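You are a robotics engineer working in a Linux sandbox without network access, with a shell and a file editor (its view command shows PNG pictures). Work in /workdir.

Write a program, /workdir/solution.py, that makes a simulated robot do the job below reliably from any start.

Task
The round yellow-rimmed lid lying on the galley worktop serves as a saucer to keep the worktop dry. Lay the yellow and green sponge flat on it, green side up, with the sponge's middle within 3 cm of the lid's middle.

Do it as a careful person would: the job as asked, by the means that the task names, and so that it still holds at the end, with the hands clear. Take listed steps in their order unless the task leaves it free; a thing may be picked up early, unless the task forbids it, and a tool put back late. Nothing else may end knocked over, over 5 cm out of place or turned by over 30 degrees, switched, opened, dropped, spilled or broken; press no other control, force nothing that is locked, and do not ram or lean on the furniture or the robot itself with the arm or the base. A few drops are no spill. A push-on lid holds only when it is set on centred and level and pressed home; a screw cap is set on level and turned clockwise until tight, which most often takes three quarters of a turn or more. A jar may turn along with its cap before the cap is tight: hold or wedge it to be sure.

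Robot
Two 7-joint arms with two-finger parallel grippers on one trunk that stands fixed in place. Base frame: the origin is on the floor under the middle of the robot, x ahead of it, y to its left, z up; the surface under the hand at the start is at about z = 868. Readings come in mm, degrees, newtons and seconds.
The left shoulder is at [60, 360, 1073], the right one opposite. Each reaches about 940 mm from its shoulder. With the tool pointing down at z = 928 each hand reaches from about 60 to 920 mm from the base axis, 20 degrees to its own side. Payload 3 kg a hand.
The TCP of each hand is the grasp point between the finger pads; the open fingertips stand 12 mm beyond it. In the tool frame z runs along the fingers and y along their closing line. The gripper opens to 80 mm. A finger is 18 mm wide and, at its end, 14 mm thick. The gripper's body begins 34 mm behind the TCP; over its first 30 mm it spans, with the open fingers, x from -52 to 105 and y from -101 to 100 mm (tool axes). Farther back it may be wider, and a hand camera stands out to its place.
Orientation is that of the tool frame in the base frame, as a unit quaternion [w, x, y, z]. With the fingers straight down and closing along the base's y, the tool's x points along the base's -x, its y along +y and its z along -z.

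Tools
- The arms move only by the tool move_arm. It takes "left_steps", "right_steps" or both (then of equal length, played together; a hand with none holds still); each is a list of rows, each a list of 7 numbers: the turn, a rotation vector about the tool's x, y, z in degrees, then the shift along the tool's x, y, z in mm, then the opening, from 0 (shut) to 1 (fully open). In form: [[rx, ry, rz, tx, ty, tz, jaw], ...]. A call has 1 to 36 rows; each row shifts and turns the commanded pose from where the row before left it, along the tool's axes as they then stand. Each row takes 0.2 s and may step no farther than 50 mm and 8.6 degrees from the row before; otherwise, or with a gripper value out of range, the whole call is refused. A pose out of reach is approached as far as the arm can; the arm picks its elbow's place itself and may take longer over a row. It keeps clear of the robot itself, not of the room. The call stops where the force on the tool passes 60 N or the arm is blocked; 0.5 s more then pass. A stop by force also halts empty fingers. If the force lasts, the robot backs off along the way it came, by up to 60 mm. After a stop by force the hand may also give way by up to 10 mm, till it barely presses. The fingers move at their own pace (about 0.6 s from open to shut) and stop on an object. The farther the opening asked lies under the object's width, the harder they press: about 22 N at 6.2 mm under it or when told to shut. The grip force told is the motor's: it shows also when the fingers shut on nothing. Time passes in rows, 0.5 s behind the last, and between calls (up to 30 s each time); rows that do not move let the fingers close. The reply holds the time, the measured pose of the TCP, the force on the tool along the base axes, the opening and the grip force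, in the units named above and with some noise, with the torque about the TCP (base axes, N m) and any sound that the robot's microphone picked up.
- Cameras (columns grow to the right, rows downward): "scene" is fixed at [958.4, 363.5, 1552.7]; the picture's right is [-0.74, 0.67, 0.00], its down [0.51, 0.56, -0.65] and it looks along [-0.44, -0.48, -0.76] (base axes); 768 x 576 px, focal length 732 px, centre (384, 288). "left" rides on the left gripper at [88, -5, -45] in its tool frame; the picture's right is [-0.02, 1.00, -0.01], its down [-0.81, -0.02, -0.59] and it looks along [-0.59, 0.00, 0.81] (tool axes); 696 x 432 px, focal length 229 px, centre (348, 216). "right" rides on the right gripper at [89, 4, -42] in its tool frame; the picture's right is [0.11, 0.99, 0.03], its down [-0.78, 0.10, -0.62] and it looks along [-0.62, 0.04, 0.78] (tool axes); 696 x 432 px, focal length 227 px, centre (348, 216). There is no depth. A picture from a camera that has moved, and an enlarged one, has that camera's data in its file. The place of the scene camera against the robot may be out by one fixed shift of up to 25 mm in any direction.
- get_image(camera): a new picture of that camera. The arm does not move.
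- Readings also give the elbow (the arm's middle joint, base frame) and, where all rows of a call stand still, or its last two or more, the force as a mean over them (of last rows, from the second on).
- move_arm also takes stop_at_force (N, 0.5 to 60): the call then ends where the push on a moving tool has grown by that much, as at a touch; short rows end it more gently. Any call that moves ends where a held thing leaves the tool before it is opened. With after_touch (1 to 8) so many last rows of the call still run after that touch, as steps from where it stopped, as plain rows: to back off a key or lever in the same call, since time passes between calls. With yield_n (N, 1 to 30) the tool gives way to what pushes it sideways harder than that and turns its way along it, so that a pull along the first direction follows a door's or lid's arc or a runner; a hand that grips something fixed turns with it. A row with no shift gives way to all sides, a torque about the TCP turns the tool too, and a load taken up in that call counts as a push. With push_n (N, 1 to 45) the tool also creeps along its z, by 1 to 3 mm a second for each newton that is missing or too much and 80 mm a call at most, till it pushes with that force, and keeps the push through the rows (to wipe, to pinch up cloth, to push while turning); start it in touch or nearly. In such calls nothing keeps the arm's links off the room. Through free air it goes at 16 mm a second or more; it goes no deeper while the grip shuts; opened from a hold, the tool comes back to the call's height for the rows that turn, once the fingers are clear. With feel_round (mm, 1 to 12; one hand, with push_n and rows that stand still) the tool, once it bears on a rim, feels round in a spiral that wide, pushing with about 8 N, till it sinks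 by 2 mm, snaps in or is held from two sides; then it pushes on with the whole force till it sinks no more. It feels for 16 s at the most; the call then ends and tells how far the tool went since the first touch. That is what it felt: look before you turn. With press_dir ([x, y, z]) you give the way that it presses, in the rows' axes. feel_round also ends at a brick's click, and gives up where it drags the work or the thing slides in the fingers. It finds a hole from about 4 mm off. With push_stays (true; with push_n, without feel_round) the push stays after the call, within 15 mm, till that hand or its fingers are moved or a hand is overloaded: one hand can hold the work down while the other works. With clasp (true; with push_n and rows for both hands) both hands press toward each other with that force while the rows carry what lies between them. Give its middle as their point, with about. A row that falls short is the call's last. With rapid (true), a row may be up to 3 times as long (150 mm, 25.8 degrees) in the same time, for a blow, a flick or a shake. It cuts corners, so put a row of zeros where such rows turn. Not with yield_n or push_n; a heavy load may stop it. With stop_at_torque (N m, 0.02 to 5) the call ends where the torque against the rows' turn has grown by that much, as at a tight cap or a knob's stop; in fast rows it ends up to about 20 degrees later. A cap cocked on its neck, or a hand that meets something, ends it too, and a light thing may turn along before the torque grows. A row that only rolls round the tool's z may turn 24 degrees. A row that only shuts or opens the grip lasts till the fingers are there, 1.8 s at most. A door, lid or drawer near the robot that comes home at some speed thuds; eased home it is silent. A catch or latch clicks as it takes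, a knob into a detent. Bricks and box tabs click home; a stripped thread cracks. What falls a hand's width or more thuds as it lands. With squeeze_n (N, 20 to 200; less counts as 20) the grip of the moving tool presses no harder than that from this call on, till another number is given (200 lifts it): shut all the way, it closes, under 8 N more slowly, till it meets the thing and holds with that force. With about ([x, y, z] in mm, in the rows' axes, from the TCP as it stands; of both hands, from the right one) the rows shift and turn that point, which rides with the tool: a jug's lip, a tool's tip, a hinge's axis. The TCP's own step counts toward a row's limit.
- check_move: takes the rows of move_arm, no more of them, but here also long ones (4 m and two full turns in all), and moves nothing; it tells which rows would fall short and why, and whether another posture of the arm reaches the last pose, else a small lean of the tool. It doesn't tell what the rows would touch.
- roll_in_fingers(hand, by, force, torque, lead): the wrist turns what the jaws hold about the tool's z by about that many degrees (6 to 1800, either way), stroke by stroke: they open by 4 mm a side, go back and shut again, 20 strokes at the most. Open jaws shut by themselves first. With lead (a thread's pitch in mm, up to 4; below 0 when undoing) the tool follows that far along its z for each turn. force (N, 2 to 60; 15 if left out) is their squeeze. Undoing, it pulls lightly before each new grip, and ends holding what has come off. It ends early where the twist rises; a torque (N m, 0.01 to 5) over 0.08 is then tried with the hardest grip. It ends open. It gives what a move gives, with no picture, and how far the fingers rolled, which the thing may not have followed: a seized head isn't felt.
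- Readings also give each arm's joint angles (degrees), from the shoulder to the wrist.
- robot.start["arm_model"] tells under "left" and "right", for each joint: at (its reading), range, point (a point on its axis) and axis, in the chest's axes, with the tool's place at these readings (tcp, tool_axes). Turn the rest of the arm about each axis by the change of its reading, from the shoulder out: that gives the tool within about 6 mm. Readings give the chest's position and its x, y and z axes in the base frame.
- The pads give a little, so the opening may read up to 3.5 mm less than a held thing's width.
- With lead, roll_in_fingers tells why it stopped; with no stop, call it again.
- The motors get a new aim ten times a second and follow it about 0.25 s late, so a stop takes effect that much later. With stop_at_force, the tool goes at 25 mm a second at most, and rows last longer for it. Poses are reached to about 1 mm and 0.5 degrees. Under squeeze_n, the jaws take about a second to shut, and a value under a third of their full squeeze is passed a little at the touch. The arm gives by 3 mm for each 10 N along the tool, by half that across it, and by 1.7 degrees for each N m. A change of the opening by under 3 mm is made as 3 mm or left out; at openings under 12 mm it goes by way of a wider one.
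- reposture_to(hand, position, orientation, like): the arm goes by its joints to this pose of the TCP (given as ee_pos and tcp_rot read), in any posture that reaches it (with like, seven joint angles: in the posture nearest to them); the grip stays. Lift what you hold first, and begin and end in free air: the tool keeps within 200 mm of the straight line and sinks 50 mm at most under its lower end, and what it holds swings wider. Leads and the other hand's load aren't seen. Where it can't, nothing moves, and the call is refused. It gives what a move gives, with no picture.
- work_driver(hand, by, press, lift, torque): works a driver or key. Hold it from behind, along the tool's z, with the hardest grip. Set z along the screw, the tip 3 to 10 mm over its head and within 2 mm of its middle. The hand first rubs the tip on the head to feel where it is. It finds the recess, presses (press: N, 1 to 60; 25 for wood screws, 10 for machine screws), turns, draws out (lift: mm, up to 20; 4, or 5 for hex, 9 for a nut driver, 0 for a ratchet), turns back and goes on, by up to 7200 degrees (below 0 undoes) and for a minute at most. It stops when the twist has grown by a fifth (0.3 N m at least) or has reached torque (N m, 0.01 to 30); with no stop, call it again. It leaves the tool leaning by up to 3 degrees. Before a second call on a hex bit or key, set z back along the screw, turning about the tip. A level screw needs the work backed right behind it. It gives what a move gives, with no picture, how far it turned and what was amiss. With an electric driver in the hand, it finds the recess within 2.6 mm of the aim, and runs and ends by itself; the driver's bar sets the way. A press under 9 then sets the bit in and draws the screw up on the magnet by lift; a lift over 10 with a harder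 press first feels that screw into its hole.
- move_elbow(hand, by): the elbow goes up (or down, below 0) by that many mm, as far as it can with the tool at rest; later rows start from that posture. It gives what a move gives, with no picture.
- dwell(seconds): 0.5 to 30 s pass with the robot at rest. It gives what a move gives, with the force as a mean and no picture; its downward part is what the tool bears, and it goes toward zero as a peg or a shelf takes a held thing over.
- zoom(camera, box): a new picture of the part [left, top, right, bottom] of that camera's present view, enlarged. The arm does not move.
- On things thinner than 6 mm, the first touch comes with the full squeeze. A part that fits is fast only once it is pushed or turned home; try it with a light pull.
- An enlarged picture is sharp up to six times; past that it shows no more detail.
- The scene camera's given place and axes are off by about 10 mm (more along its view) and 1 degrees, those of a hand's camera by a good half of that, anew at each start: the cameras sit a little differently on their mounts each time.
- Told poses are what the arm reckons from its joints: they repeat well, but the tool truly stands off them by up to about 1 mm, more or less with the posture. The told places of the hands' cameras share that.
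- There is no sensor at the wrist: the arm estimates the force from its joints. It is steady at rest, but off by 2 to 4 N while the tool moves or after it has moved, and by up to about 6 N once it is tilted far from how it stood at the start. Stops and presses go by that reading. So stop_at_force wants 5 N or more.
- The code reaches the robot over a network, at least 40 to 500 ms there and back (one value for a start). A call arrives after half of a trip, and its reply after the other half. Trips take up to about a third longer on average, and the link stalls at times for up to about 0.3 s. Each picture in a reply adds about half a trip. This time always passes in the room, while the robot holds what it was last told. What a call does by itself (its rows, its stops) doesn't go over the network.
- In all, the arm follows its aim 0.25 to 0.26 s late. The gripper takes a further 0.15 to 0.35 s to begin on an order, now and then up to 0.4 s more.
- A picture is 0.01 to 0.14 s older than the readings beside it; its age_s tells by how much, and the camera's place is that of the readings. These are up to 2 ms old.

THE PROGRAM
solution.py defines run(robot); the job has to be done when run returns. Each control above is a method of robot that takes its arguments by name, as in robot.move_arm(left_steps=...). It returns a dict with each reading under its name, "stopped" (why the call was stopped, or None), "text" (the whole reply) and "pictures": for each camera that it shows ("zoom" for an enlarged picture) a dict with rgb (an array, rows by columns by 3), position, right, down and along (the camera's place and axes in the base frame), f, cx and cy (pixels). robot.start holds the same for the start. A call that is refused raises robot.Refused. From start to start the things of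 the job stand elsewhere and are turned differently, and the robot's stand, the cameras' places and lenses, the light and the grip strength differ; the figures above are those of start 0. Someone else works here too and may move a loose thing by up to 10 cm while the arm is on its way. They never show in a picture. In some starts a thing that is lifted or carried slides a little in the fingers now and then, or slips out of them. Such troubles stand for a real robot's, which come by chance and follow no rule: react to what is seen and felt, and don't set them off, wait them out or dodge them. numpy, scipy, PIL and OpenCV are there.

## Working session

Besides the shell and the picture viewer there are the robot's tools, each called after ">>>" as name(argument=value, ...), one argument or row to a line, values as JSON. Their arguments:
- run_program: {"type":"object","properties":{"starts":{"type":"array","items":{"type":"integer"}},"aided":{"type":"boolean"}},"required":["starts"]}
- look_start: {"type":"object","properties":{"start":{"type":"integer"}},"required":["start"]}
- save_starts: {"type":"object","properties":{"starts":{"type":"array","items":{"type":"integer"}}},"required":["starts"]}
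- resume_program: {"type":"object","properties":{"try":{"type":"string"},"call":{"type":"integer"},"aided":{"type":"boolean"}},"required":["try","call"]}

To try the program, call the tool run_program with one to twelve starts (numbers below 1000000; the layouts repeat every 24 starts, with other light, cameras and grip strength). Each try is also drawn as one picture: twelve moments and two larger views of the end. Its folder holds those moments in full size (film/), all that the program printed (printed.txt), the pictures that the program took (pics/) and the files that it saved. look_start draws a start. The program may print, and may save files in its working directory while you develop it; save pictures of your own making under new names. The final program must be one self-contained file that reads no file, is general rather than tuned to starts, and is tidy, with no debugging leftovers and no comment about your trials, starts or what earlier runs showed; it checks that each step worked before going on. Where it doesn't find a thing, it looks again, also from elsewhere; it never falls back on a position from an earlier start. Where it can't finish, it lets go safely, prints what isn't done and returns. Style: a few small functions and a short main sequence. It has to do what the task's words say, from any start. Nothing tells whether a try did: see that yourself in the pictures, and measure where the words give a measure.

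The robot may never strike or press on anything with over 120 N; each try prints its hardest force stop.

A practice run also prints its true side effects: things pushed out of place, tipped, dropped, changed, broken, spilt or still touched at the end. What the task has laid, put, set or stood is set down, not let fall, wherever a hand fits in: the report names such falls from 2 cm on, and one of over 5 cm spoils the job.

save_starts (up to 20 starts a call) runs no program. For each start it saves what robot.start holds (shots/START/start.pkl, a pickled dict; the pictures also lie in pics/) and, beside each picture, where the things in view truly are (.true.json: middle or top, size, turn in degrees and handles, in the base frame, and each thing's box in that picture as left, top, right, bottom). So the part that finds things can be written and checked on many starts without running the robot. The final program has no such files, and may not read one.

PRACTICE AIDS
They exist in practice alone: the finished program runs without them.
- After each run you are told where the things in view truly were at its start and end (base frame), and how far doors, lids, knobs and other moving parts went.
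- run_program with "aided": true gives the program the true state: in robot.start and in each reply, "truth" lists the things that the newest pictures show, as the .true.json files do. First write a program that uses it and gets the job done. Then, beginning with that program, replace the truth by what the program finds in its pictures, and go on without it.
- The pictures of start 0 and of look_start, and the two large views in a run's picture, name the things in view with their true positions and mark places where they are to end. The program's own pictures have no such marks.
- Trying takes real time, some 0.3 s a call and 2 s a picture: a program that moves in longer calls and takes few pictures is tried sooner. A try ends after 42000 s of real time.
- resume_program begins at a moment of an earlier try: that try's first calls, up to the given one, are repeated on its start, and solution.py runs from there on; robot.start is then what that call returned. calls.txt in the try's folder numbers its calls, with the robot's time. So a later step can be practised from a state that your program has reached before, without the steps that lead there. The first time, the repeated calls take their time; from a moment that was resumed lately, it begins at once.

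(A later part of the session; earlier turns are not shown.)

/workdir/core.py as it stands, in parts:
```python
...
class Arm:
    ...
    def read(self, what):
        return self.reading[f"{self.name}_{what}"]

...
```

>>> run_program(
  starts=[22,21,35,37,38,240022,240014,240018,480020,720013,960016,480015],
  aided=true,
)

```text
start 22: the program ran to its end; ended at 104 s after 76 calls; force stops 0; side effects: none; picture: runs/015_start22/film.png
truly, at the start (base frame, mm): sponge middle [808.0, 100.0, 976.0]; lid middle [741.0, -114.0, 964.0], turned 87.0 degrees; mug middle [712.0, -274.0, 1010.0], turned 127.0 degrees; water jug middle [847.0, -476.0, 1071.0], turned -137.0 degrees; spray bottle middle [895.0, 323.0, 1095.0], turned -29.0 degrees; top galley unit drawer middle [759.0, 240.0, 830.0], slid to 0.0 (shut 0.0, open 425.0)
truly, at the end (base frame, mm): sponge middle [742.0, -114.0, 986.0]; lid middle [743.0, -117.0, 964.0], turned 87.0 degrees; mug middle [712.0, -274.0, 1010.0], turned 127.0 degrees; spray bottle trigger middle [863.0, 341.0, 1186.0], turned to -0.0 degrees (shut 0.0, open 20.0)
truly, parts that move: top galley unit drawer slides from 0 (shut) to 425 (open) mm: 0 at the start, 0 to 0 on the way, 0 at the end; spray bottle trigger turns from 0 (shut) to 20 (open) degrees: -0 at the start, -0 to -0 on the way, -0 at the end; second galley unit drawer slides from 0 (shut) to 425 (open) mm: 0 at the start, 0 to 0 on the way, 0 at the end
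fault AG
fault by (80-25j)
fault by (10-65j)
Done: the sponge lies green side up on the lid, 2 mm from its middle.

start 21: the program ran to its end; ended at 78 s after 60 calls; force stops 0; side effects: none; picture: runs/015_start21/film.png
truly, at the start (base frame, mm): sponge middle [939.0, 144.0, 969.0]; lid middle [770.0, -135.0, 957.0], turned 91.0 degrees
truly, at the end (base frame, mm): sponge middle [768.0, -137.0, 979.0]; lid middle [770.0, -135.0, 957.0], turned 91.0 degrees
truly, parts that move: spray bottle trigger turns from 0 (shut) to 20 (open) degrees: -0 at the start, -0 to -0 on the way, -0 at the end; top galley unit drawer slides from 0 (shut) to 414 (open) mm: 0 at the start, 0 to 0 on the way, 0 at the end; second galley unit drawer slides from 0 (shut) to 414 (open) mm: 0 at the start, 0 to 0 on the way, 0 at the end
fault AD
fault by (29-76j)
Setback: the sponge slipped out of the fingers.
Done: the sponge lies green side up on the lid, 2 mm from its middle.

start 35: the program ran to its end; ended at 119 s after 82 calls; force stops 0; side effects: none; picture: runs/015_start35/film.png
truly, at the start (base frame, mm): sponge middle [723.0, 249.0, 931.0]; lid middle [748.0, -90.0, 920.0], turned 83.0 degrees; mug middle [593.0, -406.0, 963.0], turned -178.0 degrees; water jug middle [691.0, -543.0, 1023.0], turned -90.0 degrees; spray bottle trigger middle [947.0, 395.0, 1154.0], turned to -0.0 degrees (shut 0.0, open 20.0)
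truly, at the end (base frame, mm): sponge middle [750.0, -89.0, 941.0]; lid middle [749.0, -88.0, 920.0], turned 84.0 degrees; mug middle [593.0, -406.0, 963.0], turned -178.0 degrees; water jug middle [691.0, -543.0, 1023.0], turned -90.0 degrees
truly, parts that move: spray bottle trigger turns from 0 (shut) to 20 (open) degrees: -0 at the start, -0 to -0 on the way, -0 at the end; top galley unit drawer slides from 0 (shut) to 406 (open) mm: 0 at the start, 0 to 0 on the way, 0 at the end; second galley unit drawer slides from 0 (shut) to 406 (open) mm: 0 at the start, 0 to 0 on the way, 0 at the end; third galley unit drawer slides from 0 (shut) to 406 (open) mm: 0 at the start, 0 to 0 on the way, 0 at the end
fault CG
fault by (-45+9j)
Setback: the fingers missed the sponge.
fault by (-60-17j)
Done: the sponge lies green side up on the lid, 3 mm from its middle.

start 37: the program ran to its end; ended at 91 s after 63 calls; force stops 0; side effects: none; picture: runs/015_start37/film.png
truly, at the start (base frame, mm): sponge middle [570.0, 322.0, 869.0]; lid middle [726.0, 44.0, 858.0], turned 94.0 degrees; mug middle [686.0, -152.0, 899.0], turned -180.0 degrees; water jug middle [857.0, -281.0, 954.0], turned -124.0 degrees; spray bottle trigger middle [806.0, 515.0, 1067.0], turned to -0.0 degrees (shut 0.0, open 20.0); spray bottle middle [840.0, 510.0, 982.0], turned -9.0 degrees
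truly, at the end (base frame, mm): sponge middle [730.0, 50.0, 879.0]; lid middle [726.0, 43.0, 858.0], turned 94.0 degrees; mug middle [686.0, -152.0, 899.0], turned -180.0 degrees; spray bottle trigger middle [806.0, 515.0, 1067.0], turned to -0.0 degrees (shut 0.0, open 20.0)
truly, parts that move: spray bottle trigger turns from 0 (shut) to 20 (open) degrees: -0 at the start, -0 to -0 on the way, -0 at the end; top galley unit drawer slides from 0 (shut) to 378 (open) mm: 0 at the start, 0 to 0 on the way, 0 at the end; second galley unit drawer slides from 0 (shut) to 378 (open) mm: 0 at the start, 0 to 0 on the way, 0 at the end; third galley unit drawer slides from 0 (shut) to 378 (open) mm: 0 at the start, 0 to 0 on the way, 0 at the end
fault AG
fault by (-60-4j)
fault by (-45-52j)
Done: the sponge lies green side up on the lid, 10 mm from its middle.

start 38: the program ran to its end; ended at 99 s after 77 calls; force stops 0; side effects: none; picture: runs/015_start38/film.png
truly, at the start (base frame, mm): sponge middle [930.0, 82.0, 977.0]; lid middle [760.0, -67.0, 965.0], turned 88.0 degrees; mug middle [827.0, -374.0, 1011.0], turned 115.0 degrees; spray bottle trigger middle [942.0, 395.0, 1210.0], turned to -0.0 degrees (shut 0.0, open 20.0); spray bottle middle [915.0, 364.0, 1110.0], turned -131.0 degrees
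truly, at the end (base frame, mm): sponge middle [752.0, -69.0, 987.0]; lid middle [760.0, -67.0, 965.0], turned 88.0 degrees
truly, parts that move: spray bottle trigger turns from 0 (shut) to 20 (open) degrees: -0 at the start, -0 to -0 on the way, -0 at the end; top galley unit drawer slides from 0 (shut) to 423 (open) mm: 0 at the start, 0 to 0 on the way, 0 at the end; second galley unit drawer slides from 0 (shut) to 423 (open) mm: 0 at the start, 0 to 0 on the way, 0 at the end
fault BD
fault by (-99+9j)
Setback: the sponge is not where it was.
Setback: the sponge slipped out of the fingers.
Done: the sponge lies green side up on the lid, 9 mm from its middle.

start 240022: the program ran to its end; ended at 135 s after 82 calls; force stops 0; side effects: none; picture: runs/015_start240022/film.png
truly, at the start (base frame, mm): sponge middle [808.0, 100.0, 976.0]; lid middle [741.0, -114.0, 964.0], turned 87.0 degrees; spray bottle trigger middle [863.0, 341.0, 1186.0], turned to -0.0 degrees (shut 0.0, open 20.0); mug middle [712.0, -274.0, 1010.0], turned 127.0 degrees; spray bottle middle [895.0, 323.0, 1095.0], turned -29.0 degrees; water jug middle [847.0, -476.0, 1071.0], turned -137.0 degrees
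truly, at the end (base frame, mm): sponge middle [739.0, -117.0, 986.0]; lid middle [742.0, -113.0, 964.0], turned 87.0 degrees; mug middle [712.0, -274.0, 1010.0], turned 127.0 degrees; spray bottle trigger middle [863.0, 341.0, 1186.0], turned to -0.0 degrees (shut 0.0, open 20.0)
truly, parts that move: spray bottle trigger turns from 0 (shut) to 20 (open) degrees: -0 at the start, -0 to -0 on the way, -0 at the end; top galley unit drawer slides from 0 (shut) to 425 (open) mm: 0 at the start, 0 to 0 on the way, 0 at the end; second galley unit drawer slides from 0 (shut) to 425 (open) mm: 0 at the start, 0 to 0 on the way, 0 at the end
fault CG
fault by (5+21j)
Setback: the sponge slipped out of the fingers.
fault by (-56+28j)
Done: the sponge lies green side up on the lid, 8 mm from its middle.

start 240014: the program ran to its end; ended at 78 s after 62 calls; force stops 0; side effects: none; picture: runs/015_start240014/film.png
truly, at the start (base frame, mm): sponge middle [930.0, 81.0, 977.0]; lid middle [760.0, -67.0, 965.0], turned 88.0 degrees; mug middle [827.0, -375.0, 1011.0], turned 115.0 degrees; spray bottle middle [915.0, 364.0, 1110.0], turned -131.0 degrees; spray bottle trigger middle [942.0, 395.0, 1210.0], turned to -0.0 degrees (shut 0.0, open 20.0); water jug middle [942.0, -549.0, 1072.0], turned -81.0 degrees
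truly, at the end (base frame, mm): sponge middle [764.0, -66.0, 987.0]; lid middle [760.0, -67.0, 965.0], turned 88.0 degrees
truly, parts that move: spray bottle trigger turns from 0 (shut) to 20 (open) degrees: -0 at the start, -0 to -0 on the way, -0 at the end; top galley unit drawer slides from 0 (shut) to 423 (open) mm: 0 at the start, 0 to 0 on the way, 0 at the end; second galley unit drawer slides from 0 (shut) to 423 (open) mm: 0 at the start, 0 to 0 on the way, 0 at the end
fault AD
fault by (1-45j)
Setback: the sponge slipped out of the fingers.
Done: the sponge lies green side up on the lid, 4 mm from its middle.

start 240018: the program ran to its end; ended at 78 s after 60 calls; force stops 0; side effects: none; picture: runs/015_start240018/film.png
truly, at the start (base frame, mm): sponge middle [627.0, 323.0, 855.0]; lid middle [736.0, 15.0, 844.0], turned 95.0 degrees; mug middle [814.0, -248.0, 885.0], turned 157.0 degrees; spray bottle trigger middle [834.0, 439.0, 1049.0], turned to -0.0 degrees (shut 0.0, open 20.0); spray bottle middle [834.0, 405.0, 965.0], turned -90.0 degrees
truly, at the end (base frame, mm): sponge middle [736.0, 14.0, 864.0]; lid middle [736.0, 15.0, 844.0], turned 95.0 degrees; spray bottle trigger middle [834.0, 439.0, 1049.0], turned to -0.0 degrees (shut 0.0, open 20.0); spray bottle middle [834.0, 405.0, 965.0], turned -90.0 degrees
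truly, parts that move: spray bottle trigger turns from 0 (shut) to 20 (open) degrees: -0 at the start, -0 to -0 on the way, -0 at the end; top galley unit drawer slides from 0 (shut) to 372 (open) mm: 0 at the start, 0 to 0 on the way, 0 at the end; second galley unit drawer slides from 0 (shut) to 372 (open) mm: 0 at the start, 0 to 0 on the way, 0 at the end; third galley unit drawer slides from 0 (shut) to 372 (open) mm: 0 at the start, 0 to 0 on the way, 0 at the end
fault AD
fault by (-20+50j)
Setback: the sponge slipped out of the fingers.
Done: the sponge lies green side up on the lid, 2 mm from its middle.

start 480020: the program ran to its end; ended at 108 s after 73 calls; force stops 0; side effects: none; picture: runs/015_start480020/film.png
truly, at the start (base frame, mm): sponge middle [865.0, 363.0, 935.0]; lid middle [786.0, 80.0, 923.0], turned 97.0 degrees; spray bottle trigger middle [904.0, 541.0, 1165.0], turned to -0.0 degrees (shut 0.0, open 20.0); spray bottle middle [905.0, 501.0, 1066.0], turned -89.0 degrees
truly, at the end (base frame, mm): sponge middle [790.0, 80.0, 945.0]; lid middle [787.0, 81.0, 923.0], turned 97.0 degrees; mug middle [818.0, -265.0, 967.0], turned 82.0 degrees
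truly, parts that move: spray bottle trigger turns from 0 (shut) to 20 (open) degrees: -0 at the start, -0 to -0 on the way, -0 at the end; top galley unit drawer slides from 0 (shut) to 405 (open) mm: 0 at the start, 0 to 0 on the way, 0 at the end; second galley unit drawer slides from 0 (shut) to 405 (open) mm: 0 at the start, 0 to 0 on the way, 0 at the end
fault BD
fault by (-46+60j)
Setback: the sponge is not where it was.
Setback: the sponge slipped out of the fingers.
Done: the sponge lies green side up on the lid, 3 mm from its middle.

start 720013: the program ran to its end; ended at 81 s after 60 calls; force stops 0; side effects: none; picture: runs/015_start720013/film.png
truly, at the start (base frame, mm): sponge middle [569.0, 323.0, 869.0]; lid middle [726.0, 45.0, 858.0], turned 94.0 degrees; mug middle [686.0, -152.0, 899.0], turned -180.0 degrees; water jug middle [857.0, -281.0, 954.0], turned -124.0 degrees; spray bottle trigger middle [806.0, 516.0, 1067.0], turned to -0.0 degrees (shut 0.0, open 20.0); top galley unit drawer middle [704.0, 359.0, 739.0], slid to 0.0 (shut 0.0, open 378.0); spray bottle middle [840.0, 510.0, 982.0], turned -9.0 degrees
truly, at the end (base frame, mm): sponge middle [724.0, 44.0, 879.0]; lid middle [727.0, 46.0, 858.0], turned 94.0 degrees; mug middle [686.0, -152.0, 899.0], turned -180.0 degrees; spray bottle trigger middle [806.0, 516.0, 1067.0], turned to -0.0 degrees (shut 0.0, open 20.0)
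truly, parts that move: spray bottle trigger turns from 0 (shut) to 20 (open) degrees: -0 at the start, -0 to -0 on the way, -0 at the end; top galley unit drawer slides from 0 (shut) to 378 (open) mm: 0 at the start, 0 to 0 on the way, 0 at the end; second galley unit drawer slides from 0 (shut) to 378 (open) mm: 0 at the start, 0 to 0 on the way, 0 at the end; third galley unit drawer slides from 0 (shut) to 378 (open) mm: 0 at the start, 0 to 0 on the way, 0 at the end
fault AD
fault by (27+31j)
Setback: the sponge slipped out of the fingers.
Done: the sponge lies green side up on the lid, 2 mm from its middle.

start 960016: the program ran to its end; ended at 93 s after 60 calls; force stops 0; side effects: none; picture: runs/015_start960016/film.png
truly, at the start (base frame, mm): sponge middle [822.0, 75.0, 857.0]; lid middle [796.0, -103.0, 847.0], turned 87.0 degrees; mug middle [656.0, -388.0, 887.0], turned 164.0 degrees; water jug middle [681.0, -543.0, 942.0], turned -153.0 degrees
truly, at the end (base frame, mm): sponge middle [800.0, -100.0, 866.0]; lid middle [796.0, -103.0, 847.0], turned 87.0 degrees; mug middle [656.0, -388.0, 887.0], turned 164.0 degrees; water jug middle [681.0, -543.0, 942.0], turned -153.0 degrees
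truly, parts that move: spray bottle trigger turns from 0 (shut) to 20 (open) degrees: -0 at the start, -0 to -0 on the way, -0 at the end; top galley unit drawer slides from 0 (shut) to 374 (open) mm: 0 at the start, 0 to 0 on the way, 0 at the end; second galley unit drawer slides from 0 (shut) to 374 (open) mm: 0 at the start, 0 to 0 on the way, 0 at the end; third galley unit drawer slides from 0 (shut) to 374 (open) mm: 0 at the start, 0 to 0 on the way, 0 at the end
fault AD
fault by (-38-17j)
Setback: the sponge slipped out of the fingers.
Done: the sponge lies green side up on the lid, 6 mm from its middle.

start 480015: the program ran to its end; ended at 139 s after 87 calls; force stops 0; side effects: none; picture: runs/015_start480015/film.png
truly, at the start (base frame, mm): sponge middle [728.0, 208.0, 937.0]; lid middle [766.0, -132.0, 925.0], turned 89.0 degrees; mug middle [753.0, -423.0, 969.0], turned 111.0 degrees; spray bottle trigger middle [877.0, 311.0, 1150.0], turned to -0.0 degrees (shut 0.0, open 20.0)
truly, at the end (base frame, mm): sponge middle [760.0, -130.0, 947.0]; lid middle [766.0, -132.0, 925.0], turned 89.0 degrees; spray bottle trigger middle [877.0, 311.0, 1150.0], turned to -0.0 degrees (shut 0.0, open 20.0); mug middle [753.0, -423.0, 969.0], turned 111.0 degrees
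truly, parts that move: spray bottle trigger turns from 0 (shut) to 20 (open) degrees: -0 at the start, -0 to -0 on the way, -0 at the end; top galley unit drawer slides from 0 (shut) to 408 (open) mm: 0 at the start, 0 to 0 on the way, 0 at the end; second galley unit drawer slides from 0 (shut) to 408 (open) mm: 0 at the start, 0 to 0 on the way, 0 at the end; third galley unit drawer slides from 0 (shut) to 408 (open) mm: 0 at the start, 0 to 0 on the way, 0 at the end
fault AG
fault by (-78+56j)
Setback: this arm has no clear way to the lid.
fault by (-14+21j)
Done: the sponge lies green side up on the lid, 9 mm from its middle.
```

```bash
cd /workdir && grep -H "seemed to" runs/015_*/log.txt; echo; grep -H "stopped in" runs/015_*/log.txt | cut -c1-260; echo; grep -v "^mv\|see_" runs/015_start22/log.txt | cut -c1-200
```

```text
runs/015_start22/log.txt:SETBACK pick_up the sponge does not lie as it seemed to

runs/015_start21/log.txt:mv 18.8 l [916, 132, 979] gap 45.9 6.7 Fz 1.4 j [19, 61, 0, 49, -49, 45, -106] el [359, 258, 1155] stopped in row 1 (left hand): the held thing left the tool; the commanded pose is now the measured one 
runs/015_start21/log.txt:mv 57.9 r [836, -82, 978] gap 41.7 8.1 Fz 0.8 j [22, 50, -1, 62, -12, 53, 38] el [334, -252, 1214] stopped in row 1 (right hand): the held thing left the tool; the commanded pose is now the measured one  |sponge->[851, -86, 974]
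runs/015_start22/log.txt:mv 83.6 r [732, -157, 996] gap 47.8 6.1 Fz 0.3 j [29, 32, -2, 90, -51, 67, -66] el [269, -248, 1297] stopped in row 1 (right hand): the held thing left the tool; the commanded pose is now the measured one 
runs/015_start240022/log.txt:mv 27.0 l [808, 128, 1016] gap 47.0 0.2 Fz -0.6 j [14, 39, 2, 74, 7, 53, -31] el [312, 292, 1269] stopped in row 4 (left hand): the held thing left the tool; the commanded pose is now the measured one  |sponge->[821, 113, 976]
runs/015_start35/log.txt:mv 96.3 r [686, -108, 948] gap 46.4 7.3 Fz 1.0 j [19, 29, 4, 97, -2, 54, 33] el [271, -283, 1310] stopped in row 1 (right hand): the held thing left the tool; the commanded pose is now the measured one 

survey 962.5 Lid(739.2-113.7j,967.7,65.2) true [741.0, -114.0, 964.0]  Sponge(805.9+100.9j,993.1,136.2,102.4,66.0) true [808.0, 100.0, 976.0] 993.0
FAULT A
by (80-25j)
plan_carry Plan(left,-223.8,-47.0,-28.0,10.0,None)
measure_sponge Sponge(809.6+99.3j,987.9,137.0,103.1,70.8)true [808.0, 100.0, 976.0] 993.0
pick_up Pose(789.2+118.5j,982.9,-213.0,-47.0)
carry Pose(722.0-93.4j,993.4,-228.1,-47.0)
FAULT G
by (10-65j)
survey 962.5 Lid(740.2-114.5j,967.7,65.2) true [741.0, -114.0, 964.0]  Sponge(754.6-200.6j,993.1,24.0,72.0,65.4) true [747.0, -183.0, 985.0] 1011.0
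plan_carry Plan(right,204.0,10.0,0.0,10.0,None)
measure_sponge Sponge(744.1-184.1j,998.5,128.8,109.9,73.7)true [747.0, -183.0, 985.0] 1011.0
SETBACK pick_up the sponge does not lie as it seemed to
plan_carry Plan(right,128.8,-47.0,-28.0,0.0,None)
measure_sponge Sponge(745.1-182.6j,1000.8,118.8,92.3,71.7)true [747.0, -183.0, 985.0] 1011.0
pick_up Pose(731.7-158.0j,995.8,118.8,-47.0)
carry Pose(726.8-89.9j,1006.3,118.5,-47.0)
survey 962.5 Lid(742.5-116.5j,967.7,65.2) true [743.0, -117.0, 964.0]  Sponge(742.2-114.3j,1003.6,122.3,103.5,65.8) true [742.0, -114.0, 986.0] 1003.0
```

```bash
cd /workdir && cp core.py solution.py && python - <<'E'
import ast,re,collections
t=open('solution.py').read(); tree=ast.parse(t)
names=[n.name for n in ast.walk(tree) if isinstance(n,(ast.FunctionDef,ast.ClassDef))]
names+=[x.id for n in tree.body if isinstance(n,ast.Assign) for x in n.targets]
names+=[a.asname or a.name for n in tree.body if isinstance(n,(ast.Import,ast.ImportFrom)) for a in n.names]
print('unused:',[n for n in names if len(re.findall(r'\b'+n+r'\b',t))<2])
print('lines',t.count('\n'),'max width',max(map(len,t.splitlines())))
print(sorted(((n.end_lineno-n.lineno+1,n.name) for n in ast.walk(tree) if isinstance(n,ast.FunctionDef)),reverse=True)[:5])
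E
grep -n "open(\|truth\|imwrite\|pickle\|_log\|print(" solution.py
```

```text
unused: ['run']
lines 701 max width 120
[(25, 'see_camera_error'), (22, 'measure_sponge'), (18, 'see_lid'), (17, 'carry'), (16, 'run')]
695:                print(f"Done: the sponge lies green side up on the lid, {off:.0f} mm from its middle.")
700:            print(f"Setback: {trouble}.")
701:    print("Not done: the sponge is not seen lying green side up on the middle of the lid.")
```

>>> run_program(
  starts=[500016,500017,500018,500019,500020,500021,500022,500023,500024,500025,500026,500027],
)

```text
start 500016: the program ran to its end; ended at 40 s after 31 calls; force stops 0; side effects: none; picture: runs/016_start500016/film.png
truly, at the start (base frame, mm): sponge middle [789.0, 149.0, 883.0]; lid middle [730.0, -96.0, 872.0], turned 83.0 degrees; mug middle [631.0, -330.0, 913.0], turned 74.0 degrees; water jug middle [598.0, -493.0, 968.0], turned -93.0 degrees; spray bottle trigger middle [988.0, 338.0, 1088.0], turned to -0.0 degrees (shut 0.0, open 20.0)
truly, at the end (base frame, mm): sponge middle [729.0, -94.0, 892.0]; lid middle [730.0, -96.0, 872.0], turned 83.0 degrees; water jug middle [598.0, -493.0, 968.0], turned -93.0 degrees; mug middle [631.0, -330.0, 913.0], turned 74.0 degrees
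truly, parts that move: spray bottle trigger turns from 0 (shut) to 20 (open) degrees: -0 at the start, -0 to -0 on the way, -0 at the end; top galley unit drawer slides from 0 (shut) to 379 (open) mm: 0 at the start, 0 to 0 on the way, 0 at the end; second galley unit drawer slides from 0 (shut) to 379 (open) mm: 0 at the start, 0 to 0 on the way, 0 at the end; third galley unit drawer slides from 0 (shut) to 379 (open) mm: 0 at the start, 0 to 0 on the way, 0 at the end
Done: the sponge lies green side up on the lid, 2 mm from its middle.

start 500017: the program ran to its end; ended at 40 s after 31 calls; force stops 0; side effects: none; picture: runs/016_start500017/film.png
truly, at the start (base frame, mm): sponge middle [699.0, 214.0, 936.0]; lid middle [733.0, -95.0, 924.0], turned 88.0 degrees; mug middle [721.0, -395.0, 968.0], turned -175.0 degrees
truly, at the end (base frame, mm): sponge middle [731.0, -96.0, 945.0]; lid middle [733.0, -95.0, 924.0], turned 88.0 degrees; mug middle [721.0, -395.0, 968.0], turned -175.0 degrees
truly, parts that move: spray bottle trigger turns from 0 (shut) to 20 (open) degrees: -0 at the start, -0 to -0 on the way, -0 at the end; top galley unit drawer slides from 0 (shut) to 406 (open) mm: 0 at the start, 0 to 0 on the way, 0 at the end; second galley unit drawer slides from 0 (shut) to 406 (open) mm: 0 at the start, 0 to 0 on the way, 0 at the end; third galley unit drawer slides from 0 (shut) to 406 (open) mm: 0 at the start, 0 to 0 on the way, 0 at the end
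Done: the sponge lies green side up on the lid, 2 mm from its middle.

start 500018: the program ran to its end; ended at 44 s after 31 calls; force stops 0; side effects: none; picture: runs/016_start500018/film.png
truly, at the start (base frame, mm): sponge middle [658.0, 232.0, 873.0]; lid middle [748.0, -44.0, 862.0], turned 92.0 degrees; mug middle [802.0, -261.0, 903.0], turned 135.0 degrees; spray bottle trigger middle [855.0, 463.0, 1083.0], turned to -0.0 degrees (shut 0.0, open 20.0); spray bottle middle [849.0, 427.0, 993.0], turned -100.0 degrees
truly, at the end (base frame, mm): sponge middle [745.0, -42.0, 882.0]; lid middle [748.0, -44.0, 862.0], turned 92.0 degrees; spray bottle trigger middle [855.0, 463.0, 1083.0], turned to -0.0 degrees (shut 0.0, open 20.0); mug middle [802.0, -261.0, 903.0], turned 135.0 degrees
truly, parts that move: spray bottle trigger turns from 0 (shut) to 20 (open) degrees: -0 at the start, -0 to -0 on the way, -0 at the end; top galley unit drawer slides from 0 (shut) to 378 (open) mm: 0 at the start, 0 to 0 on the way, 0 at the end; second galley unit drawer slides from 0 (shut) to 378 (open) mm: 0 at the start, 0 to 0 on the way, 0 at the end; third galley unit drawer slides from 0 (shut) to 378 (open) mm: 0 at the start, 0 to 0 on the way, 0 at the end
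Done: the sponge lies green side up on the lid, 3 mm from its middle.

start 500019: the program ran to its end; ended at 38 s after 31 calls; force stops 0; side effects: none; picture: runs/016_start500019/film.png
truly, at the start (base frame, mm): sponge middle [562.0, 210.0, 857.0]; lid middle [713.0, 63.0, 846.0], turned 97.0 degrees; mug middle [675.0, -161.0, 886.0], turned 130.0 degrees; water jug middle [798.0, -285.0, 940.0], turned -66.0 degrees; spray bottle trigger middle [765.0, 563.0, 1039.0], turned to -0.0 degrees (shut 0.0, open 20.0); top galley unit drawer middle [674.0, 370.0, 729.0], slid to 0.0 (shut 0.0, open 371.0); spray bottle middle [792.0, 544.0, 960.0], turned -35.0 degrees
truly, at the end (base frame, mm): sponge middle [716.0, 57.0, 866.0]; lid middle [713.0, 63.0, 846.0], turned 97.0 degrees; mug middle [675.0, -161.0, 886.0], turned 130.0 degrees; water jug middle [798.0, -285.0, 940.0], turned -66.0 degrees; spray bottle trigger middle [765.0, 563.0, 1039.0], turned to -0.0 degrees (shut 0.0, open 20.0)
truly, parts that move: spray bottle trigger turns from 0 (shut) to 20 (open) degrees: -0 at the start, -0 to -0 on the way, -0 at the end; top galley unit drawer slides from 0 (shut) to 371 (open) mm: 0 at the start, 0 to 0 on the way, 0 at the end; second galley unit drawer slides from 0 (shut) to 371 (open) mm: 0 at the start, 0 to 0 on the way, 0 at the end; third galley unit drawer slides from 0 (shut) to 371 (open) mm: 0 at the start, 0 to 0 on the way, 0 at the end
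Done: the sponge lies green side up on the lid, 5 mm from its middle.

start 500020: the program ran to its end; ended at 38 s after 31 calls; force stops 0; side effects: none; picture: runs/016_start500020/film.png
truly, at the start (base frame, mm): sponge middle [758.0, 199.0, 950.0]; lid middle [802.0, -81.0, 938.0], turned 85.0 degrees; mug middle [824.0, -363.0, 982.0], turned 102.0 degrees; spray bottle trigger middle [972.0, 343.0, 1154.0], turned to -0.0 degrees (shut 0.0, open 20.0); spray bottle middle [962.0, 308.0, 1065.0], turned -106.0 degrees
truly, at the end (base frame, mm): sponge middle [800.0, -80.0, 960.0]; lid middle [802.0, -81.0, 938.0], turned 85.0 degrees
truly, parts that move: spray bottle trigger turns from 0 (shut) to 20 (open) degrees: -0 at the start, -0 to -0 on the way, -0 at the end; top galley unit drawer slides from 0 (shut) to 409 (open) mm: 0 at the start, 0 to 0 on the way, 0 at the end; second galley unit drawer slides from 0 (shut) to 409 (open) mm: 0 at the start, 0 to 0 on the way, 0 at the end
Done: the sponge lies green side up on the lid, 2 mm from its middle.

start 500021: the program ran to its end; ended at 37 s after 31 calls; force stops 0; side effects: none; picture: runs/016_start500021/film.png
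truly, at the start (base frame, mm): sponge middle [685.0, 21.0, 868.0]; lid middle [721.0, -127.0, 857.0], turned 87.0 degrees; mug middle [596.0, -333.0, 897.0], turned 130.0 degrees; spray bottle middle [898.0, 224.0, 981.0], turned -108.0 degrees; top galley unit drawer middle [738.0, 183.0, 740.0], slid to 0.0 (shut 0.0, open 372.0); water jug middle [654.0, -569.0, 952.0], turned -139.0 degrees
truly, at the end (base frame, mm): sponge middle [720.0, -127.0, 877.0]; lid middle [721.0, -127.0, 857.0], turned 87.0 degrees; mug middle [596.0, -333.0, 897.0], turned 130.0 degrees; water jug middle [654.0, -569.0, 952.0], turned -139.0 degrees
truly, parts that move: top galley unit drawer slides from 0 (shut) to 372 (open) mm: 0 at the start, 0 to 0 on the way, 0 at the end; spray bottle trigger turns from 0 (shut) to 20 (open) degrees: -0 at the start, -0 to -0 on the way, -0 at the end; second galley unit drawer slides from 0 (shut) to 372 (open) mm: 0 at the start, 0 to 0 on the way, 0 at the end; third galley unit drawer slides from 0 (shut) to 372 (open) mm: 0 at the start, 0 to 0 on the way, 0 at the end
Done: the sponge lies green side up on the lid, 2 mm from its middle.

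start 500022: the program ran to its end; ended at 35 s after 31 calls; force stops 0; side effects: none; picture: runs/016_start500022/film.png
truly, at the start (base frame, mm): sponge middle [791.0, 148.0, 884.0]; lid middle [767.0, -46.0, 873.0], turned 92.0 degrees; spray bottle trigger middle [900.0, 402.0, 1070.0], turned to -0.0 degrees (shut 0.0, open 20.0); spray bottle middle [931.0, 391.0, 989.0], turned -18.0 degrees; top galley unit drawer middle [756.0, 269.0, 754.0], slid to 0.0 (shut 0.0, open 378.0); mug middle [847.0, -257.0, 914.0], turned 177.0 degrees
truly, at the end (base frame, mm): sponge middle [772.0, -50.0, 893.0]; lid middle [766.0, -47.0, 873.0], turned 92.0 degrees
truly, parts that move: spray bottle trigger turns from 0 (shut) to 20 (open) degrees: -0 at the start, -0 to -0 on the way, -0 at the end; top galley unit drawer slides from 0 (shut) to 378 (open) mm: 0 at the start, 0 to 0 on the way, 0 at the end; second galley unit drawer slides from 0 (shut) to 378 (open) mm: 0 at the start, 0 to 0 on the way, 0 at the end; third galley unit drawer slides from 0 (shut) to 378 (open) mm: 0 at the start, 0 to 0 on the way, 0 at the end
Done: the sponge lies green side up on the lid, 8 mm from its middle.

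start 500023: the program ran to its end; ended at 47 s after 31 calls; force stops 0; side effects: none; picture: runs/016_start500023/film.png
truly, at the start (base frame, mm): sponge middle [719.0, 149.0, 900.0]; lid middle [772.0, 3.0, 889.0], turned 92.0 degrees; mug middle [755.0, -228.0, 930.0], turned 131.0 degrees; spray bottle middle [872.0, 508.0, 1016.0], turned -98.0 degrees; top galley unit drawer middle [758.0, 325.0, 767.0], slid to 0.0 (shut 0.0, open 385.0); water jug middle [925.0, -430.0, 986.0], turned -158.0 degrees
truly, at the end (base frame, mm): sponge middle [767.0, 2.0, 909.0]; lid middle [772.0, 4.0, 889.0], turned 92.0 degrees; mug middle [755.0, -228.0, 930.0], turned 131.0 degrees
truly, parts that move: top galley unit drawer slides from 0 (shut) to 385 (open) mm: 0 at the start, 0 to 0 on the way, 0 at the end; spray bottle trigger turns from 0 (shut) to 20 (open) degrees: -0 at the start, -0 to -0 on the way, -0 at the end; second galley unit drawer slides from 0 (shut) to 385 (open) mm: 0 at the start, 0 to 0 on the way, 0 at the end
Done: the sponge lies green side up on the lid, 6 mm from its middle.

start 500024: the program ran to its end; ended at 38 s after 31 calls; force stops 0; side effects: none; picture: runs/016_start500024/film.png
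truly, at the start (base frame, mm): sponge middle [761.0, 245.0, 838.0]; lid middle [778.0, -82.0, 827.0], turned 85.0 degrees; mug middle [746.0, -347.0, 867.0], turned 157.0 degrees
truly, at the end (base frame, mm): sponge middle [781.0, -82.0, 847.0]; lid middle [778.0, -82.0, 827.0], turned 85.0 degrees; mug middle [746.0, -347.0, 867.0], turned 157.0 degrees
truly, parts that move: spray bottle trigger turns from 0 (shut) to 20 (open) degrees: -0 at the start, -0 to -0 on the way, -0 at the end; top galley unit drawer slides from 0 (shut) to 364 (open) mm: 0 at the start, 0 to 0 on the way, 0 at the end; second galley unit drawer slides from 0 (shut) to 364 (open) mm: 0 at the start, 0 to 0 on the way, 0 at the end; third galley unit drawer slides from 0 (shut) to 364 (open) mm: 0 at the start, 0 to 0 on the way, 0 at the end
Done: the sponge lies green side up on the lid, 2 mm from its middle.

start 500025: the program ran to its end; ended at 45 s after 31 calls; force stops 0; side effects: none; picture: runs/016_start500025/film.png
truly, at the start (base frame, mm): sponge middle [600.0, 125.0, 874.0]; lid middle [741.0, 38.0, 863.0], turned 94.0 degrees; mug middle [625.0, -159.0, 904.0], turned 125.0 degrees; spray bottle trigger middle [789.0, 559.0, 1087.0], turned to -0.0 degrees (shut 0.0, open 20.0); spray bottle middle [797.0, 522.0, 995.0], turned -77.0 degrees; water jug middle [770.0, -426.0, 958.0], turned -122.0 degrees; top galley unit drawer middle [716.0, 349.0, 746.0], slid to 0.0 (shut 0.0, open 373.0)
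truly, at the end (base frame, mm): sponge middle [740.0, 38.0, 883.0]; lid middle [741.0, 38.0, 863.0], turned 94.0 degrees; mug middle [625.0, -159.0, 904.0], turned 125.0 degrees; water jug middle [770.0, -426.0, 958.0], turned -122.0 degrees; spray bottle trigger middle [789.0, 559.0, 1087.0], turned to -0.0 degrees (shut 0.0, open 20.0)
truly, parts that move: spray bottle trigger turns from 0 (shut) to 20 (open) degrees: -0 at the start, -0 to -0 on the way, -0 at the end; top galley unit drawer slides from 0 (shut) to 373 (open) mm: 0 at the start, 0 to 0 on the way, 0 at the end; second galley unit drawer slides from 0 (shut) to 373 (open) mm: 0 at the start, 0 to 0 on the way, 0 at the end
Done: the sponge lies green side up on the lid, 8 mm from its middle.

start 500026: the program ran to its end; ended at 37 s after 33 calls; force stops 0; side effects: none; picture: runs/016_start500026/film.png
truly, at the start (base frame, mm): sponge middle [861.0, 44.0, 958.0]; lid middle [779.0, -93.0, 946.0], turned 85.0 degrees; mug middle [701.0, -379.0, 991.0], turned 174.0 degrees; spray bottle trigger middle [920.0, 379.0, 1169.0], turned to -0.0 degrees (shut 0.0, open 20.0); spray bottle middle [894.0, 352.0, 1078.0], turned -133.0 degrees; water jug middle [753.0, -559.0, 1050.0], turned -157.0 degrees
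truly, at the end (base frame, mm): sponge middle [776.0, -91.0, 968.0]; lid middle [779.0, -93.0, 946.0], turned 85.0 degrees; mug middle [701.0, -379.0, 991.0], turned 174.0 degrees
truly, parts that move: spray bottle trigger turns from 0 (shut) to 20 (open) degrees: -0 at the start, -0 to -0 on the way, -0 at the end; top galley unit drawer slides from 0 (shut) to 410 (open) mm: 0 at the start, 0 to 0 on the way, 0 at the end; second galley unit drawer slides from 0 (shut) to 410 (open) mm: 0 at the start, 0 to 0 on the way, 0 at the end
Done: the sponge lies green side up on the lid, 4 mm from its middle.

start 500027: the program ran to its end; ended at 42 s after 32 calls; force stops 0; side effects: none; picture: runs/016_start500027/film.png
truly, at the start (base frame, mm): sponge middle [723.0, 249.0, 931.0]; lid middle [748.0, -90.0, 920.0], turned 83.0 degrees; mug middle [593.0, -406.0, 963.0], turned -178.0 degrees; water jug middle [691.0, -543.0, 1023.0], turned -90.0 degrees
truly, at the end (base frame, mm): sponge middle [748.0, -89.0, 941.0]; lid middle [748.0, -90.0, 920.0], turned 83.0 degrees; mug middle [593.0, -406.0, 963.0], turned -178.0 degrees; water jug middle [691.0, -543.0, 1023.0], turned -90.0 degrees
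truly, parts that move: spray bottle trigger turns from 0 (shut) to 20 (open) degrees: -0 at the start, -0 to -0 on the way, -0 at the end; top galley unit drawer slides from 0 (shut) to 406 (open) mm: 0 at the start, 0 to 0 on the way, 0 at the end; second galley unit drawer slides from 0 (shut) to 406 (open) mm: 0 at the start, 0 to 0 on the way, 0 at the end; third galley unit drawer slides from 0 (shut) to 406 (open) mm: 0 at the start, 0 to 0 on the way, 0 at the end
Done: the sponge lies green side up on the lid, 2 mm from its middle.
```

>>> run_program(
  starts=[500028,500029,500030,500031,500032,500033,500034,500035,500036,500037,500038,500039],
)

```text
start 500028: the program ran to its end; ended at 37 s after 32 calls; force stops 0; side effects: none; picture: runs/017_start500028/film.png
truly, at the start (base frame, mm): sponge middle [612.0, 302.0, 984.0]; lid middle [727.0, 4.0, 972.0], turned 92.0 degrees; mug middle [819.0, -236.0, 1018.0], turned 158.0 degrees
truly, at the end (base frame, mm): sponge middle [724.0, 4.0, 994.0]; lid middle [727.0, 4.0, 972.0], turned 92.0 degrees
truly, parts that move: spray bottle trigger turns from 0 (shut) to 20 (open) degrees: -0 at the start, -0 to -0 on the way, -0 at the end; top galley unit drawer slides from 0 (shut) to 420 (open) mm: 0 at the start, 0 to 0 on the way, 0 at the end; second galley unit drawer slides from 0 (shut) to 420 (open) mm: 0 at the start, 0 to 0 on the way, 0 at the end
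Done: the sponge lies green side up on the lid, 3 mm from its middle.

start 500029: the program ran to its end; ended at 49 s after 34 calls; force stops 0; side effects: none; picture: runs/017_start500029/film.png
truly, at the start (base frame, mm): sponge middle [570.0, 322.0, 869.0]; lid middle [726.0, 44.0, 858.0], turned 94.0 degrees; mug middle [686.0, -152.0, 899.0], turned -180.0 degrees; water jug middle [857.0, -281.0, 954.0], turned -124.0 degrees; spray bottle trigger middle [806.0, 515.0, 1067.0], turned to -0.0 degrees (shut 0.0, open 20.0); spray bottle middle [840.0, 510.0, 982.0], turned -9.0 degrees
truly, at the end (base frame, mm): sponge middle [725.0, 39.0, 879.0]; lid middle [726.0, 44.0, 858.0], turned 94.0 degrees; mug middle [686.0, -152.0, 899.0], turned -180.0 degrees; spray bottle trigger middle [806.0, 515.0, 1067.0], turned to -0.0 degrees (shut 0.0, open 20.0)
truly, parts that move: spray bottle trigger turns from 0 (shut) to 20 (open) degrees: -0 at the start, -0 to -0 on the way, -0 at the end; top galley unit drawer slides from 0 (shut) to 378 (open) mm: 0 at the start, 0 to 0 on the way, 0 at the end; second galley unit drawer slides from 0 (shut) to 378 (open) mm: 0 at the start, 0 to 0 on the way, 0 at the end; third galley unit drawer slides from 0 (shut) to 378 (open) mm: 0 at the start, 0 to 0 on the way, 0 at the end
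Done: the sponge lies green side up on the lid, 5 mm from its middle.

start 500030: the program ran to its end; ended at 53 s after 32 calls; force stops 0; side effects: none; picture: runs/017_start500030/film.png
truly, at the start (base frame, mm): sponge middle [930.0, 81.0, 977.0]; lid middle [760.0, -67.0, 965.0], turned 88.0 degrees; mug middle [827.0, -375.0, 1011.0], turned 115.0 degrees; spray bottle trigger middle [942.0, 395.0, 1210.0], turned to -0.0 degrees (shut 0.0, open 20.0); spray bottle middle [915.0, 364.0, 1110.0], turned -131.0 degrees
truly, at the end (base frame, mm): sponge middle [762.0, -73.0, 987.0]; lid middle [760.0, -67.0, 965.0], turned 88.0 degrees
truly, parts that move: spray bottle trigger turns from 0 (shut) to 20 (open) degrees: -0 at the start, -0 to -0 on the way, -0 at the end; top galley unit drawer slides from 0 (shut) to 423 (open) mm: 0 at the start, 0 to 0 on the way, 0 at the end; second galley unit drawer slides from 0 (shut) to 423 (open) mm: 0 at the start, 0 to 0 on the way, 0 at the end
Done: the sponge lies green side up on the lid, 6 mm from its middle.

start 500031: the program ran to its end; ended at 40 s after 31 calls; force stops 0; side effects: none; picture: runs/017_start500031/film.png
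truly, at the start (base frame, mm): sponge middle [728.0, 208.0, 937.0]; lid middle [766.0, -132.0, 925.0], turned 89.0 degrees; mug middle [753.0, -423.0, 969.0], turned 111.0 degrees; spray bottle trigger middle [877.0, 311.0, 1150.0], turned to -0.0 degrees (shut 0.0, open 20.0); spray bottle middle [880.0, 273.0, 1058.0], turned -84.0 degrees
truly, at the end (base frame, mm): sponge middle [769.0, -130.0, 947.0]; lid middle [766.0, -132.0, 925.0], turned 89.0 degrees; spray bottle trigger middle [877.0, 311.0, 1150.0], turned to -0.0 degrees (shut 0.0, open 20.0); mug middle [753.0, -423.0, 969.0], turned 111.0 degrees
truly, parts that move: spray bottle trigger turns from 0 (shut) to 20 (open) degrees: -0 at the start, -0 to -0 on the way, -0 at the end; top galley unit drawer slides from 0 (shut) to 408 (open) mm: 0 at the start, 0 to 0 on the way, 0 at the end; second galley unit drawer slides from 0 (shut) to 408 (open) mm: 0 at the start, 0 to 0 on the way, 0 at the end; third galley unit drawer slides from 0 (shut) to 408 (open) mm: 0 at the start, 0 to 0 on the way, 0 at the end
Done: the sponge lies green side up on the lid, 5 mm from its middle.

start 500032: the program ran to its end; ended at 38 s after 31 calls; force stops 0; side effects: none; picture: runs/017_start500032/film.png
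truly, at the start (base frame, mm): sponge middle [822.0, 75.0, 857.0]; lid middle [796.0, -103.0, 847.0], turned 87.0 degrees; mug middle [656.0, -388.0, 887.0], turned 164.0 degrees; spray bottle trigger middle [951.0, 382.0, 1052.0], turned to -0.0 degrees (shut 0.0, open 20.0); water jug middle [681.0, -543.0, 942.0], turned -153.0 degrees; spray bottle middle [945.0, 349.0, 968.0], turned -100.0 degrees
truly, at the end (base frame, mm): sponge middle [791.0, -102.0, 866.0]; lid middle [796.0, -103.0, 847.0], turned 87.0 degrees; mug middle [656.0, -388.0, 887.0], turned 164.0 degrees; water jug middle [681.0, -543.0, 942.0], turned -153.0 degrees
truly, parts that move: spray bottle trigger turns from 0 (shut) to 20 (open) degrees: -0 at the start, -0 to -0 on the way, -0 at the end; top galley unit drawer slides from 0 (shut) to 374 (open) mm: 0 at the start, 0 to 0 on the way, 0 at the end; second galley unit drawer slides from 0 (shut) to 374 (open) mm: 0 at the start, 0 to 0 on the way, 0 at the end; third galley unit drawer slides from 0 (shut) to 374 (open) mm: 0 at the start, 0 to 0 on the way, 0 at the end
Done: the sponge lies green side up on the lid, 4 mm from its middle.

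start 500033: the program ran to its end; ended at 37 s after 31 calls; force stops 0; side effects: none; picture: runs/017_start500033/film.png
truly, at the start (base frame, mm): sponge middle [813.0, 50.0, 972.0]; lid middle [772.0, -92.0, 960.0], turned 86.0 degrees; mug middle [684.0, -369.0, 1005.0], turned 141.0 degrees; water jug middle [693.0, -581.0, 1066.0], turned -149.0 degrees; spray bottle trigger middle [943.0, 442.0, 1185.0], turned to -0.0 degrees (shut 0.0, open 20.0); spray bottle middle [923.0, 411.0, 1092.0], turned -122.0 degrees
truly, at the end (base frame, mm): sponge middle [772.0, -93.0, 982.0]; lid middle [772.0, -92.0, 960.0], turned 86.0 degrees; mug middle [684.0, -369.0, 1005.0], turned 141.0 degrees; water jug middle [693.0, -581.0, 1066.0], turned -149.0 degrees
truly, parts that move: spray bottle trigger turns from 0 (shut) to 20 (open) degrees: -0 at the start, -0 to -0 on the way, -0 at the end; top galley unit drawer slides from 0 (shut) to 420 (open) mm: 0 at the start, 0 to 0 on the way, 0 at the end; second galley unit drawer slides from 0 (shut) to 420 (open) mm: 0 at the start, 0 to 0 on the way, 0 at the end
Done: the sponge lies green side up on the lid, 1 mm from its middle.

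start 500034: the program ran to its end; ended at 50 s after 32 calls; force stops 0; side effects: none; picture: runs/017_start500034/film.png
truly, at the start (base frame, mm): sponge middle [627.0, 323.0, 855.0]; lid middle [736.0, 15.0, 844.0], turned 95.0 degrees; spray bottle trigger middle [834.0, 439.0, 1049.0], turned to -0.0 degrees (shut 0.0, open 20.0); mug middle [814.0, -248.0, 885.0], turned 157.0 degrees
truly, at the end (base frame, mm): sponge middle [739.0, 16.0, 864.0]; lid middle [736.0, 15.0, 844.0], turned 95.0 degrees; spray bottle trigger middle [834.0, 439.0, 1049.0], turned to -0.0 degrees (shut 0.0, open 20.0); spray bottle middle [834.0, 405.0, 965.0], turned -90.0 degrees
truly, parts that move: spray bottle trigger turns from 0 (shut) to 20 (open) degrees: -0 at the start, -0 to -0 on the way, -0 at the end; top galley unit drawer slides from 0 (shut) to 372 (open) mm: 0 at the start, 0 to 0 on the way, 0 at the end; second galley unit drawer slides from 0 (shut) to 372 (open) mm: 0 at the start, 0 to 0 on the way, 0 at the end; third galley unit drawer slides from 0 (shut) to 372 (open) mm: 0 at the start, 0 to 0 on the way, 0 at the end
Done: the sponge lies green side up on the lid, 3 mm from its middle.

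start 500035: the program ran to its end; ended at 49 s after 33 calls; force stops 0; side effects: none; picture: runs/017_start500035/film.png
truly, at the start (base frame, mm): sponge middle [658.0, 157.0, 863.0]; lid middle [775.0, -33.0, 852.0], turned 92.0 degrees; mug middle [827.0, -326.0, 892.0], turned 136.0 degrees; spray bottle middle [910.0, 413.0, 976.0], turned -89.0 degrees; top galley unit drawer middle [763.0, 277.0, 735.0], slid to 0.0 (shut 0.0, open 372.0)
truly, at the end (base frame, mm): sponge middle [777.0, -33.0, 872.0]; lid middle [775.0, -33.0, 852.0], turned 92.0 degrees
truly, parts that move: top galley unit drawer slides from 0 (shut) to 372 (open) mm: 0 at the start, 0 to 0 on the way, 0 at the end; spray bottle trigger turns from 0 (shut) to 20 (open) degrees: -0 at the start, -0 to -0 on the way, -0 at the end; second galley unit drawer slides from 0 (shut) to 372 (open) mm: 0 at the start, 0 to 0 on the way, 0 at the end; third galley unit drawer slides from 0 (shut) to 372 (open) mm: 0 at the start, 0 to 0 on the way, 0 at the end
Done: the sponge lies green side up on the lid, 6 mm from its middle.

start 500036: the program ran to its end; ended at 39 s after 31 calls; force stops 0; side effects: none; picture: runs/017_start500036/film.png
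truly, at the start (base frame, mm): sponge middle [865.0, 363.0, 935.0]; lid middle [786.0, 80.0, 923.0], turned 97.0 degrees; mug middle [818.0, -265.0, 967.0], turned 82.0 degrees; spray bottle trigger middle [904.0, 541.0, 1165.0], turned to -0.0 degrees (shut 0.0, open 20.0)
truly, at the end (base frame, mm): sponge middle [785.0, 83.0, 945.0]; lid middle [786.0, 80.0, 923.0], turned 97.0 degrees; mug middle [818.0, -265.0, 967.0], turned 82.0 degrees
truly, parts that move: spray bottle trigger turns from 0 (shut) to 20 (open) degrees: -0 at the start, -0 to -0 on the way, -0 at the end; top galley unit drawer slides from 0 (shut) to 405 (open) mm: 0 at the start, 0 to 0 on the way, 0 at the end; second galley unit drawer slides from 0 (shut) to 405 (open) mm: 0 at the start, 0 to 0 on the way, 0 at the end
Done: the sponge lies green side up on the lid, 5 mm from its middle.

start 500037: the program ran to its end; ended at 42 s after 32 calls; force stops 0; side effects: none; picture: runs/017_start500037/film.png
truly, at the start (base frame, mm): sponge middle [939.0, 144.0, 969.0]; lid middle [770.0, -135.0, 957.0], turned 91.0 degrees; top galley unit drawer middle [763.0, 211.0, 826.0], slid to 0.0 (shut 0.0, open 414.0)
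truly, at the end (base frame, mm): sponge middle [777.0, -134.0, 979.0]; lid middle [771.0, -135.0, 957.0], turned 91.0 degrees
truly, parts that move: top galley unit drawer slides from 0 (shut) to 414 (open) mm: 0 at the start, 0 to 0 on the way, 0 at the end; spray bottle trigger turns from 0 (shut) to 20 (open) degrees: -0 at the start, -0 to -0 on the way, -0 at the end; second galley unit drawer slides from 0 (shut) to 414 (open) mm: 0 at the start, 0 to 0 on the way, 0 at the end
Done: the sponge lies green side up on the lid, 10 mm from its middle.

start 500038: the program ran to its end; ended at 34 s after 31 calls; force stops 0; side effects: none; picture: runs/017_start500038/film.png
truly, at the start (base frame, mm): sponge middle [808.0, 100.0, 976.0]; lid middle [741.0, -114.0, 964.0], turned 87.0 degrees; mug middle [712.0, -274.0, 1010.0], turned 127.0 degrees; spray bottle trigger middle [863.0, 341.0, 1186.0], turned to -0.0 degrees (shut 0.0, open 20.0); spray bottle middle [895.0, 323.0, 1095.0], turned -29.0 degrees; water jug middle [847.0, -476.0, 1071.0], turned -137.0 degrees
truly, at the end (base frame, mm): sponge middle [742.0, -113.0, 986.0]; lid middle [741.0, -114.0, 964.0], turned 87.0 degrees; mug middle [712.0, -274.0, 1010.0], turned 127.0 degrees; spray bottle trigger middle [863.0, 341.0, 1186.0], turned to -0.0 degrees (shut 0.0, open 20.0)
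truly, parts that move: spray bottle trigger turns from 0 (shut) to 20 (open) degrees: -0 at the start, -0 to -0 on the way, -0 at the end; top galley unit drawer slides from 0 (shut) to 425 (open) mm: 0 at the start, 0 to 0 on the way, 0 at the end; second galley unit drawer slides from 0 (shut) to 425 (open) mm: 0 at the start, 0 to 0 on the way, 0 at the end
Done: the sponge lies green side up on the lid, 3 mm from its middle.

start 500039: the program ran to its end; ended at 43 s after 32 calls; force stops 0; side effects: none; picture: runs/017_start500039/film.png
truly, at the start (base frame, mm): sponge middle [643.0, 83.0, 973.0]; lid middle [772.0, -103.0, 961.0], turned 89.0 degrees; mug middle [715.0, -408.0, 1006.0], turned 176.0 degrees; spray bottle middle [904.0, 393.0, 1107.0], turned -86.0 degrees; top galley unit drawer middle [779.0, 245.0, 829.0], slid to 0.0 (shut 0.0, open 417.0); water jug middle [855.0, -606.0, 1066.0], turned -151.0 degrees
truly, at the end (base frame, mm): sponge middle [767.0, -103.0, 983.0]; lid middle [772.0, -103.0, 961.0], turned 89.0 degrees; mug middle [715.0, -408.0, 1006.0], turned 176.0 degrees
truly, parts that move: top galley unit drawer slides from 0 (shut) to 417 (open) mm: 0 at the start, 0 to 0 on the way, 0 at the end; second galley unit drawer slides from 0 (shut) to 417 (open) mm: 0 at the start, 0 to 0 on the way, 0 at the end; spray bottle trigger turns from 0 (shut) to 20 (open) degrees: -0 at the start, -0 to -0 on the way, -0 at the end
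Done: the sponge lies green side up on the lid, 7 mm from its middle.
```

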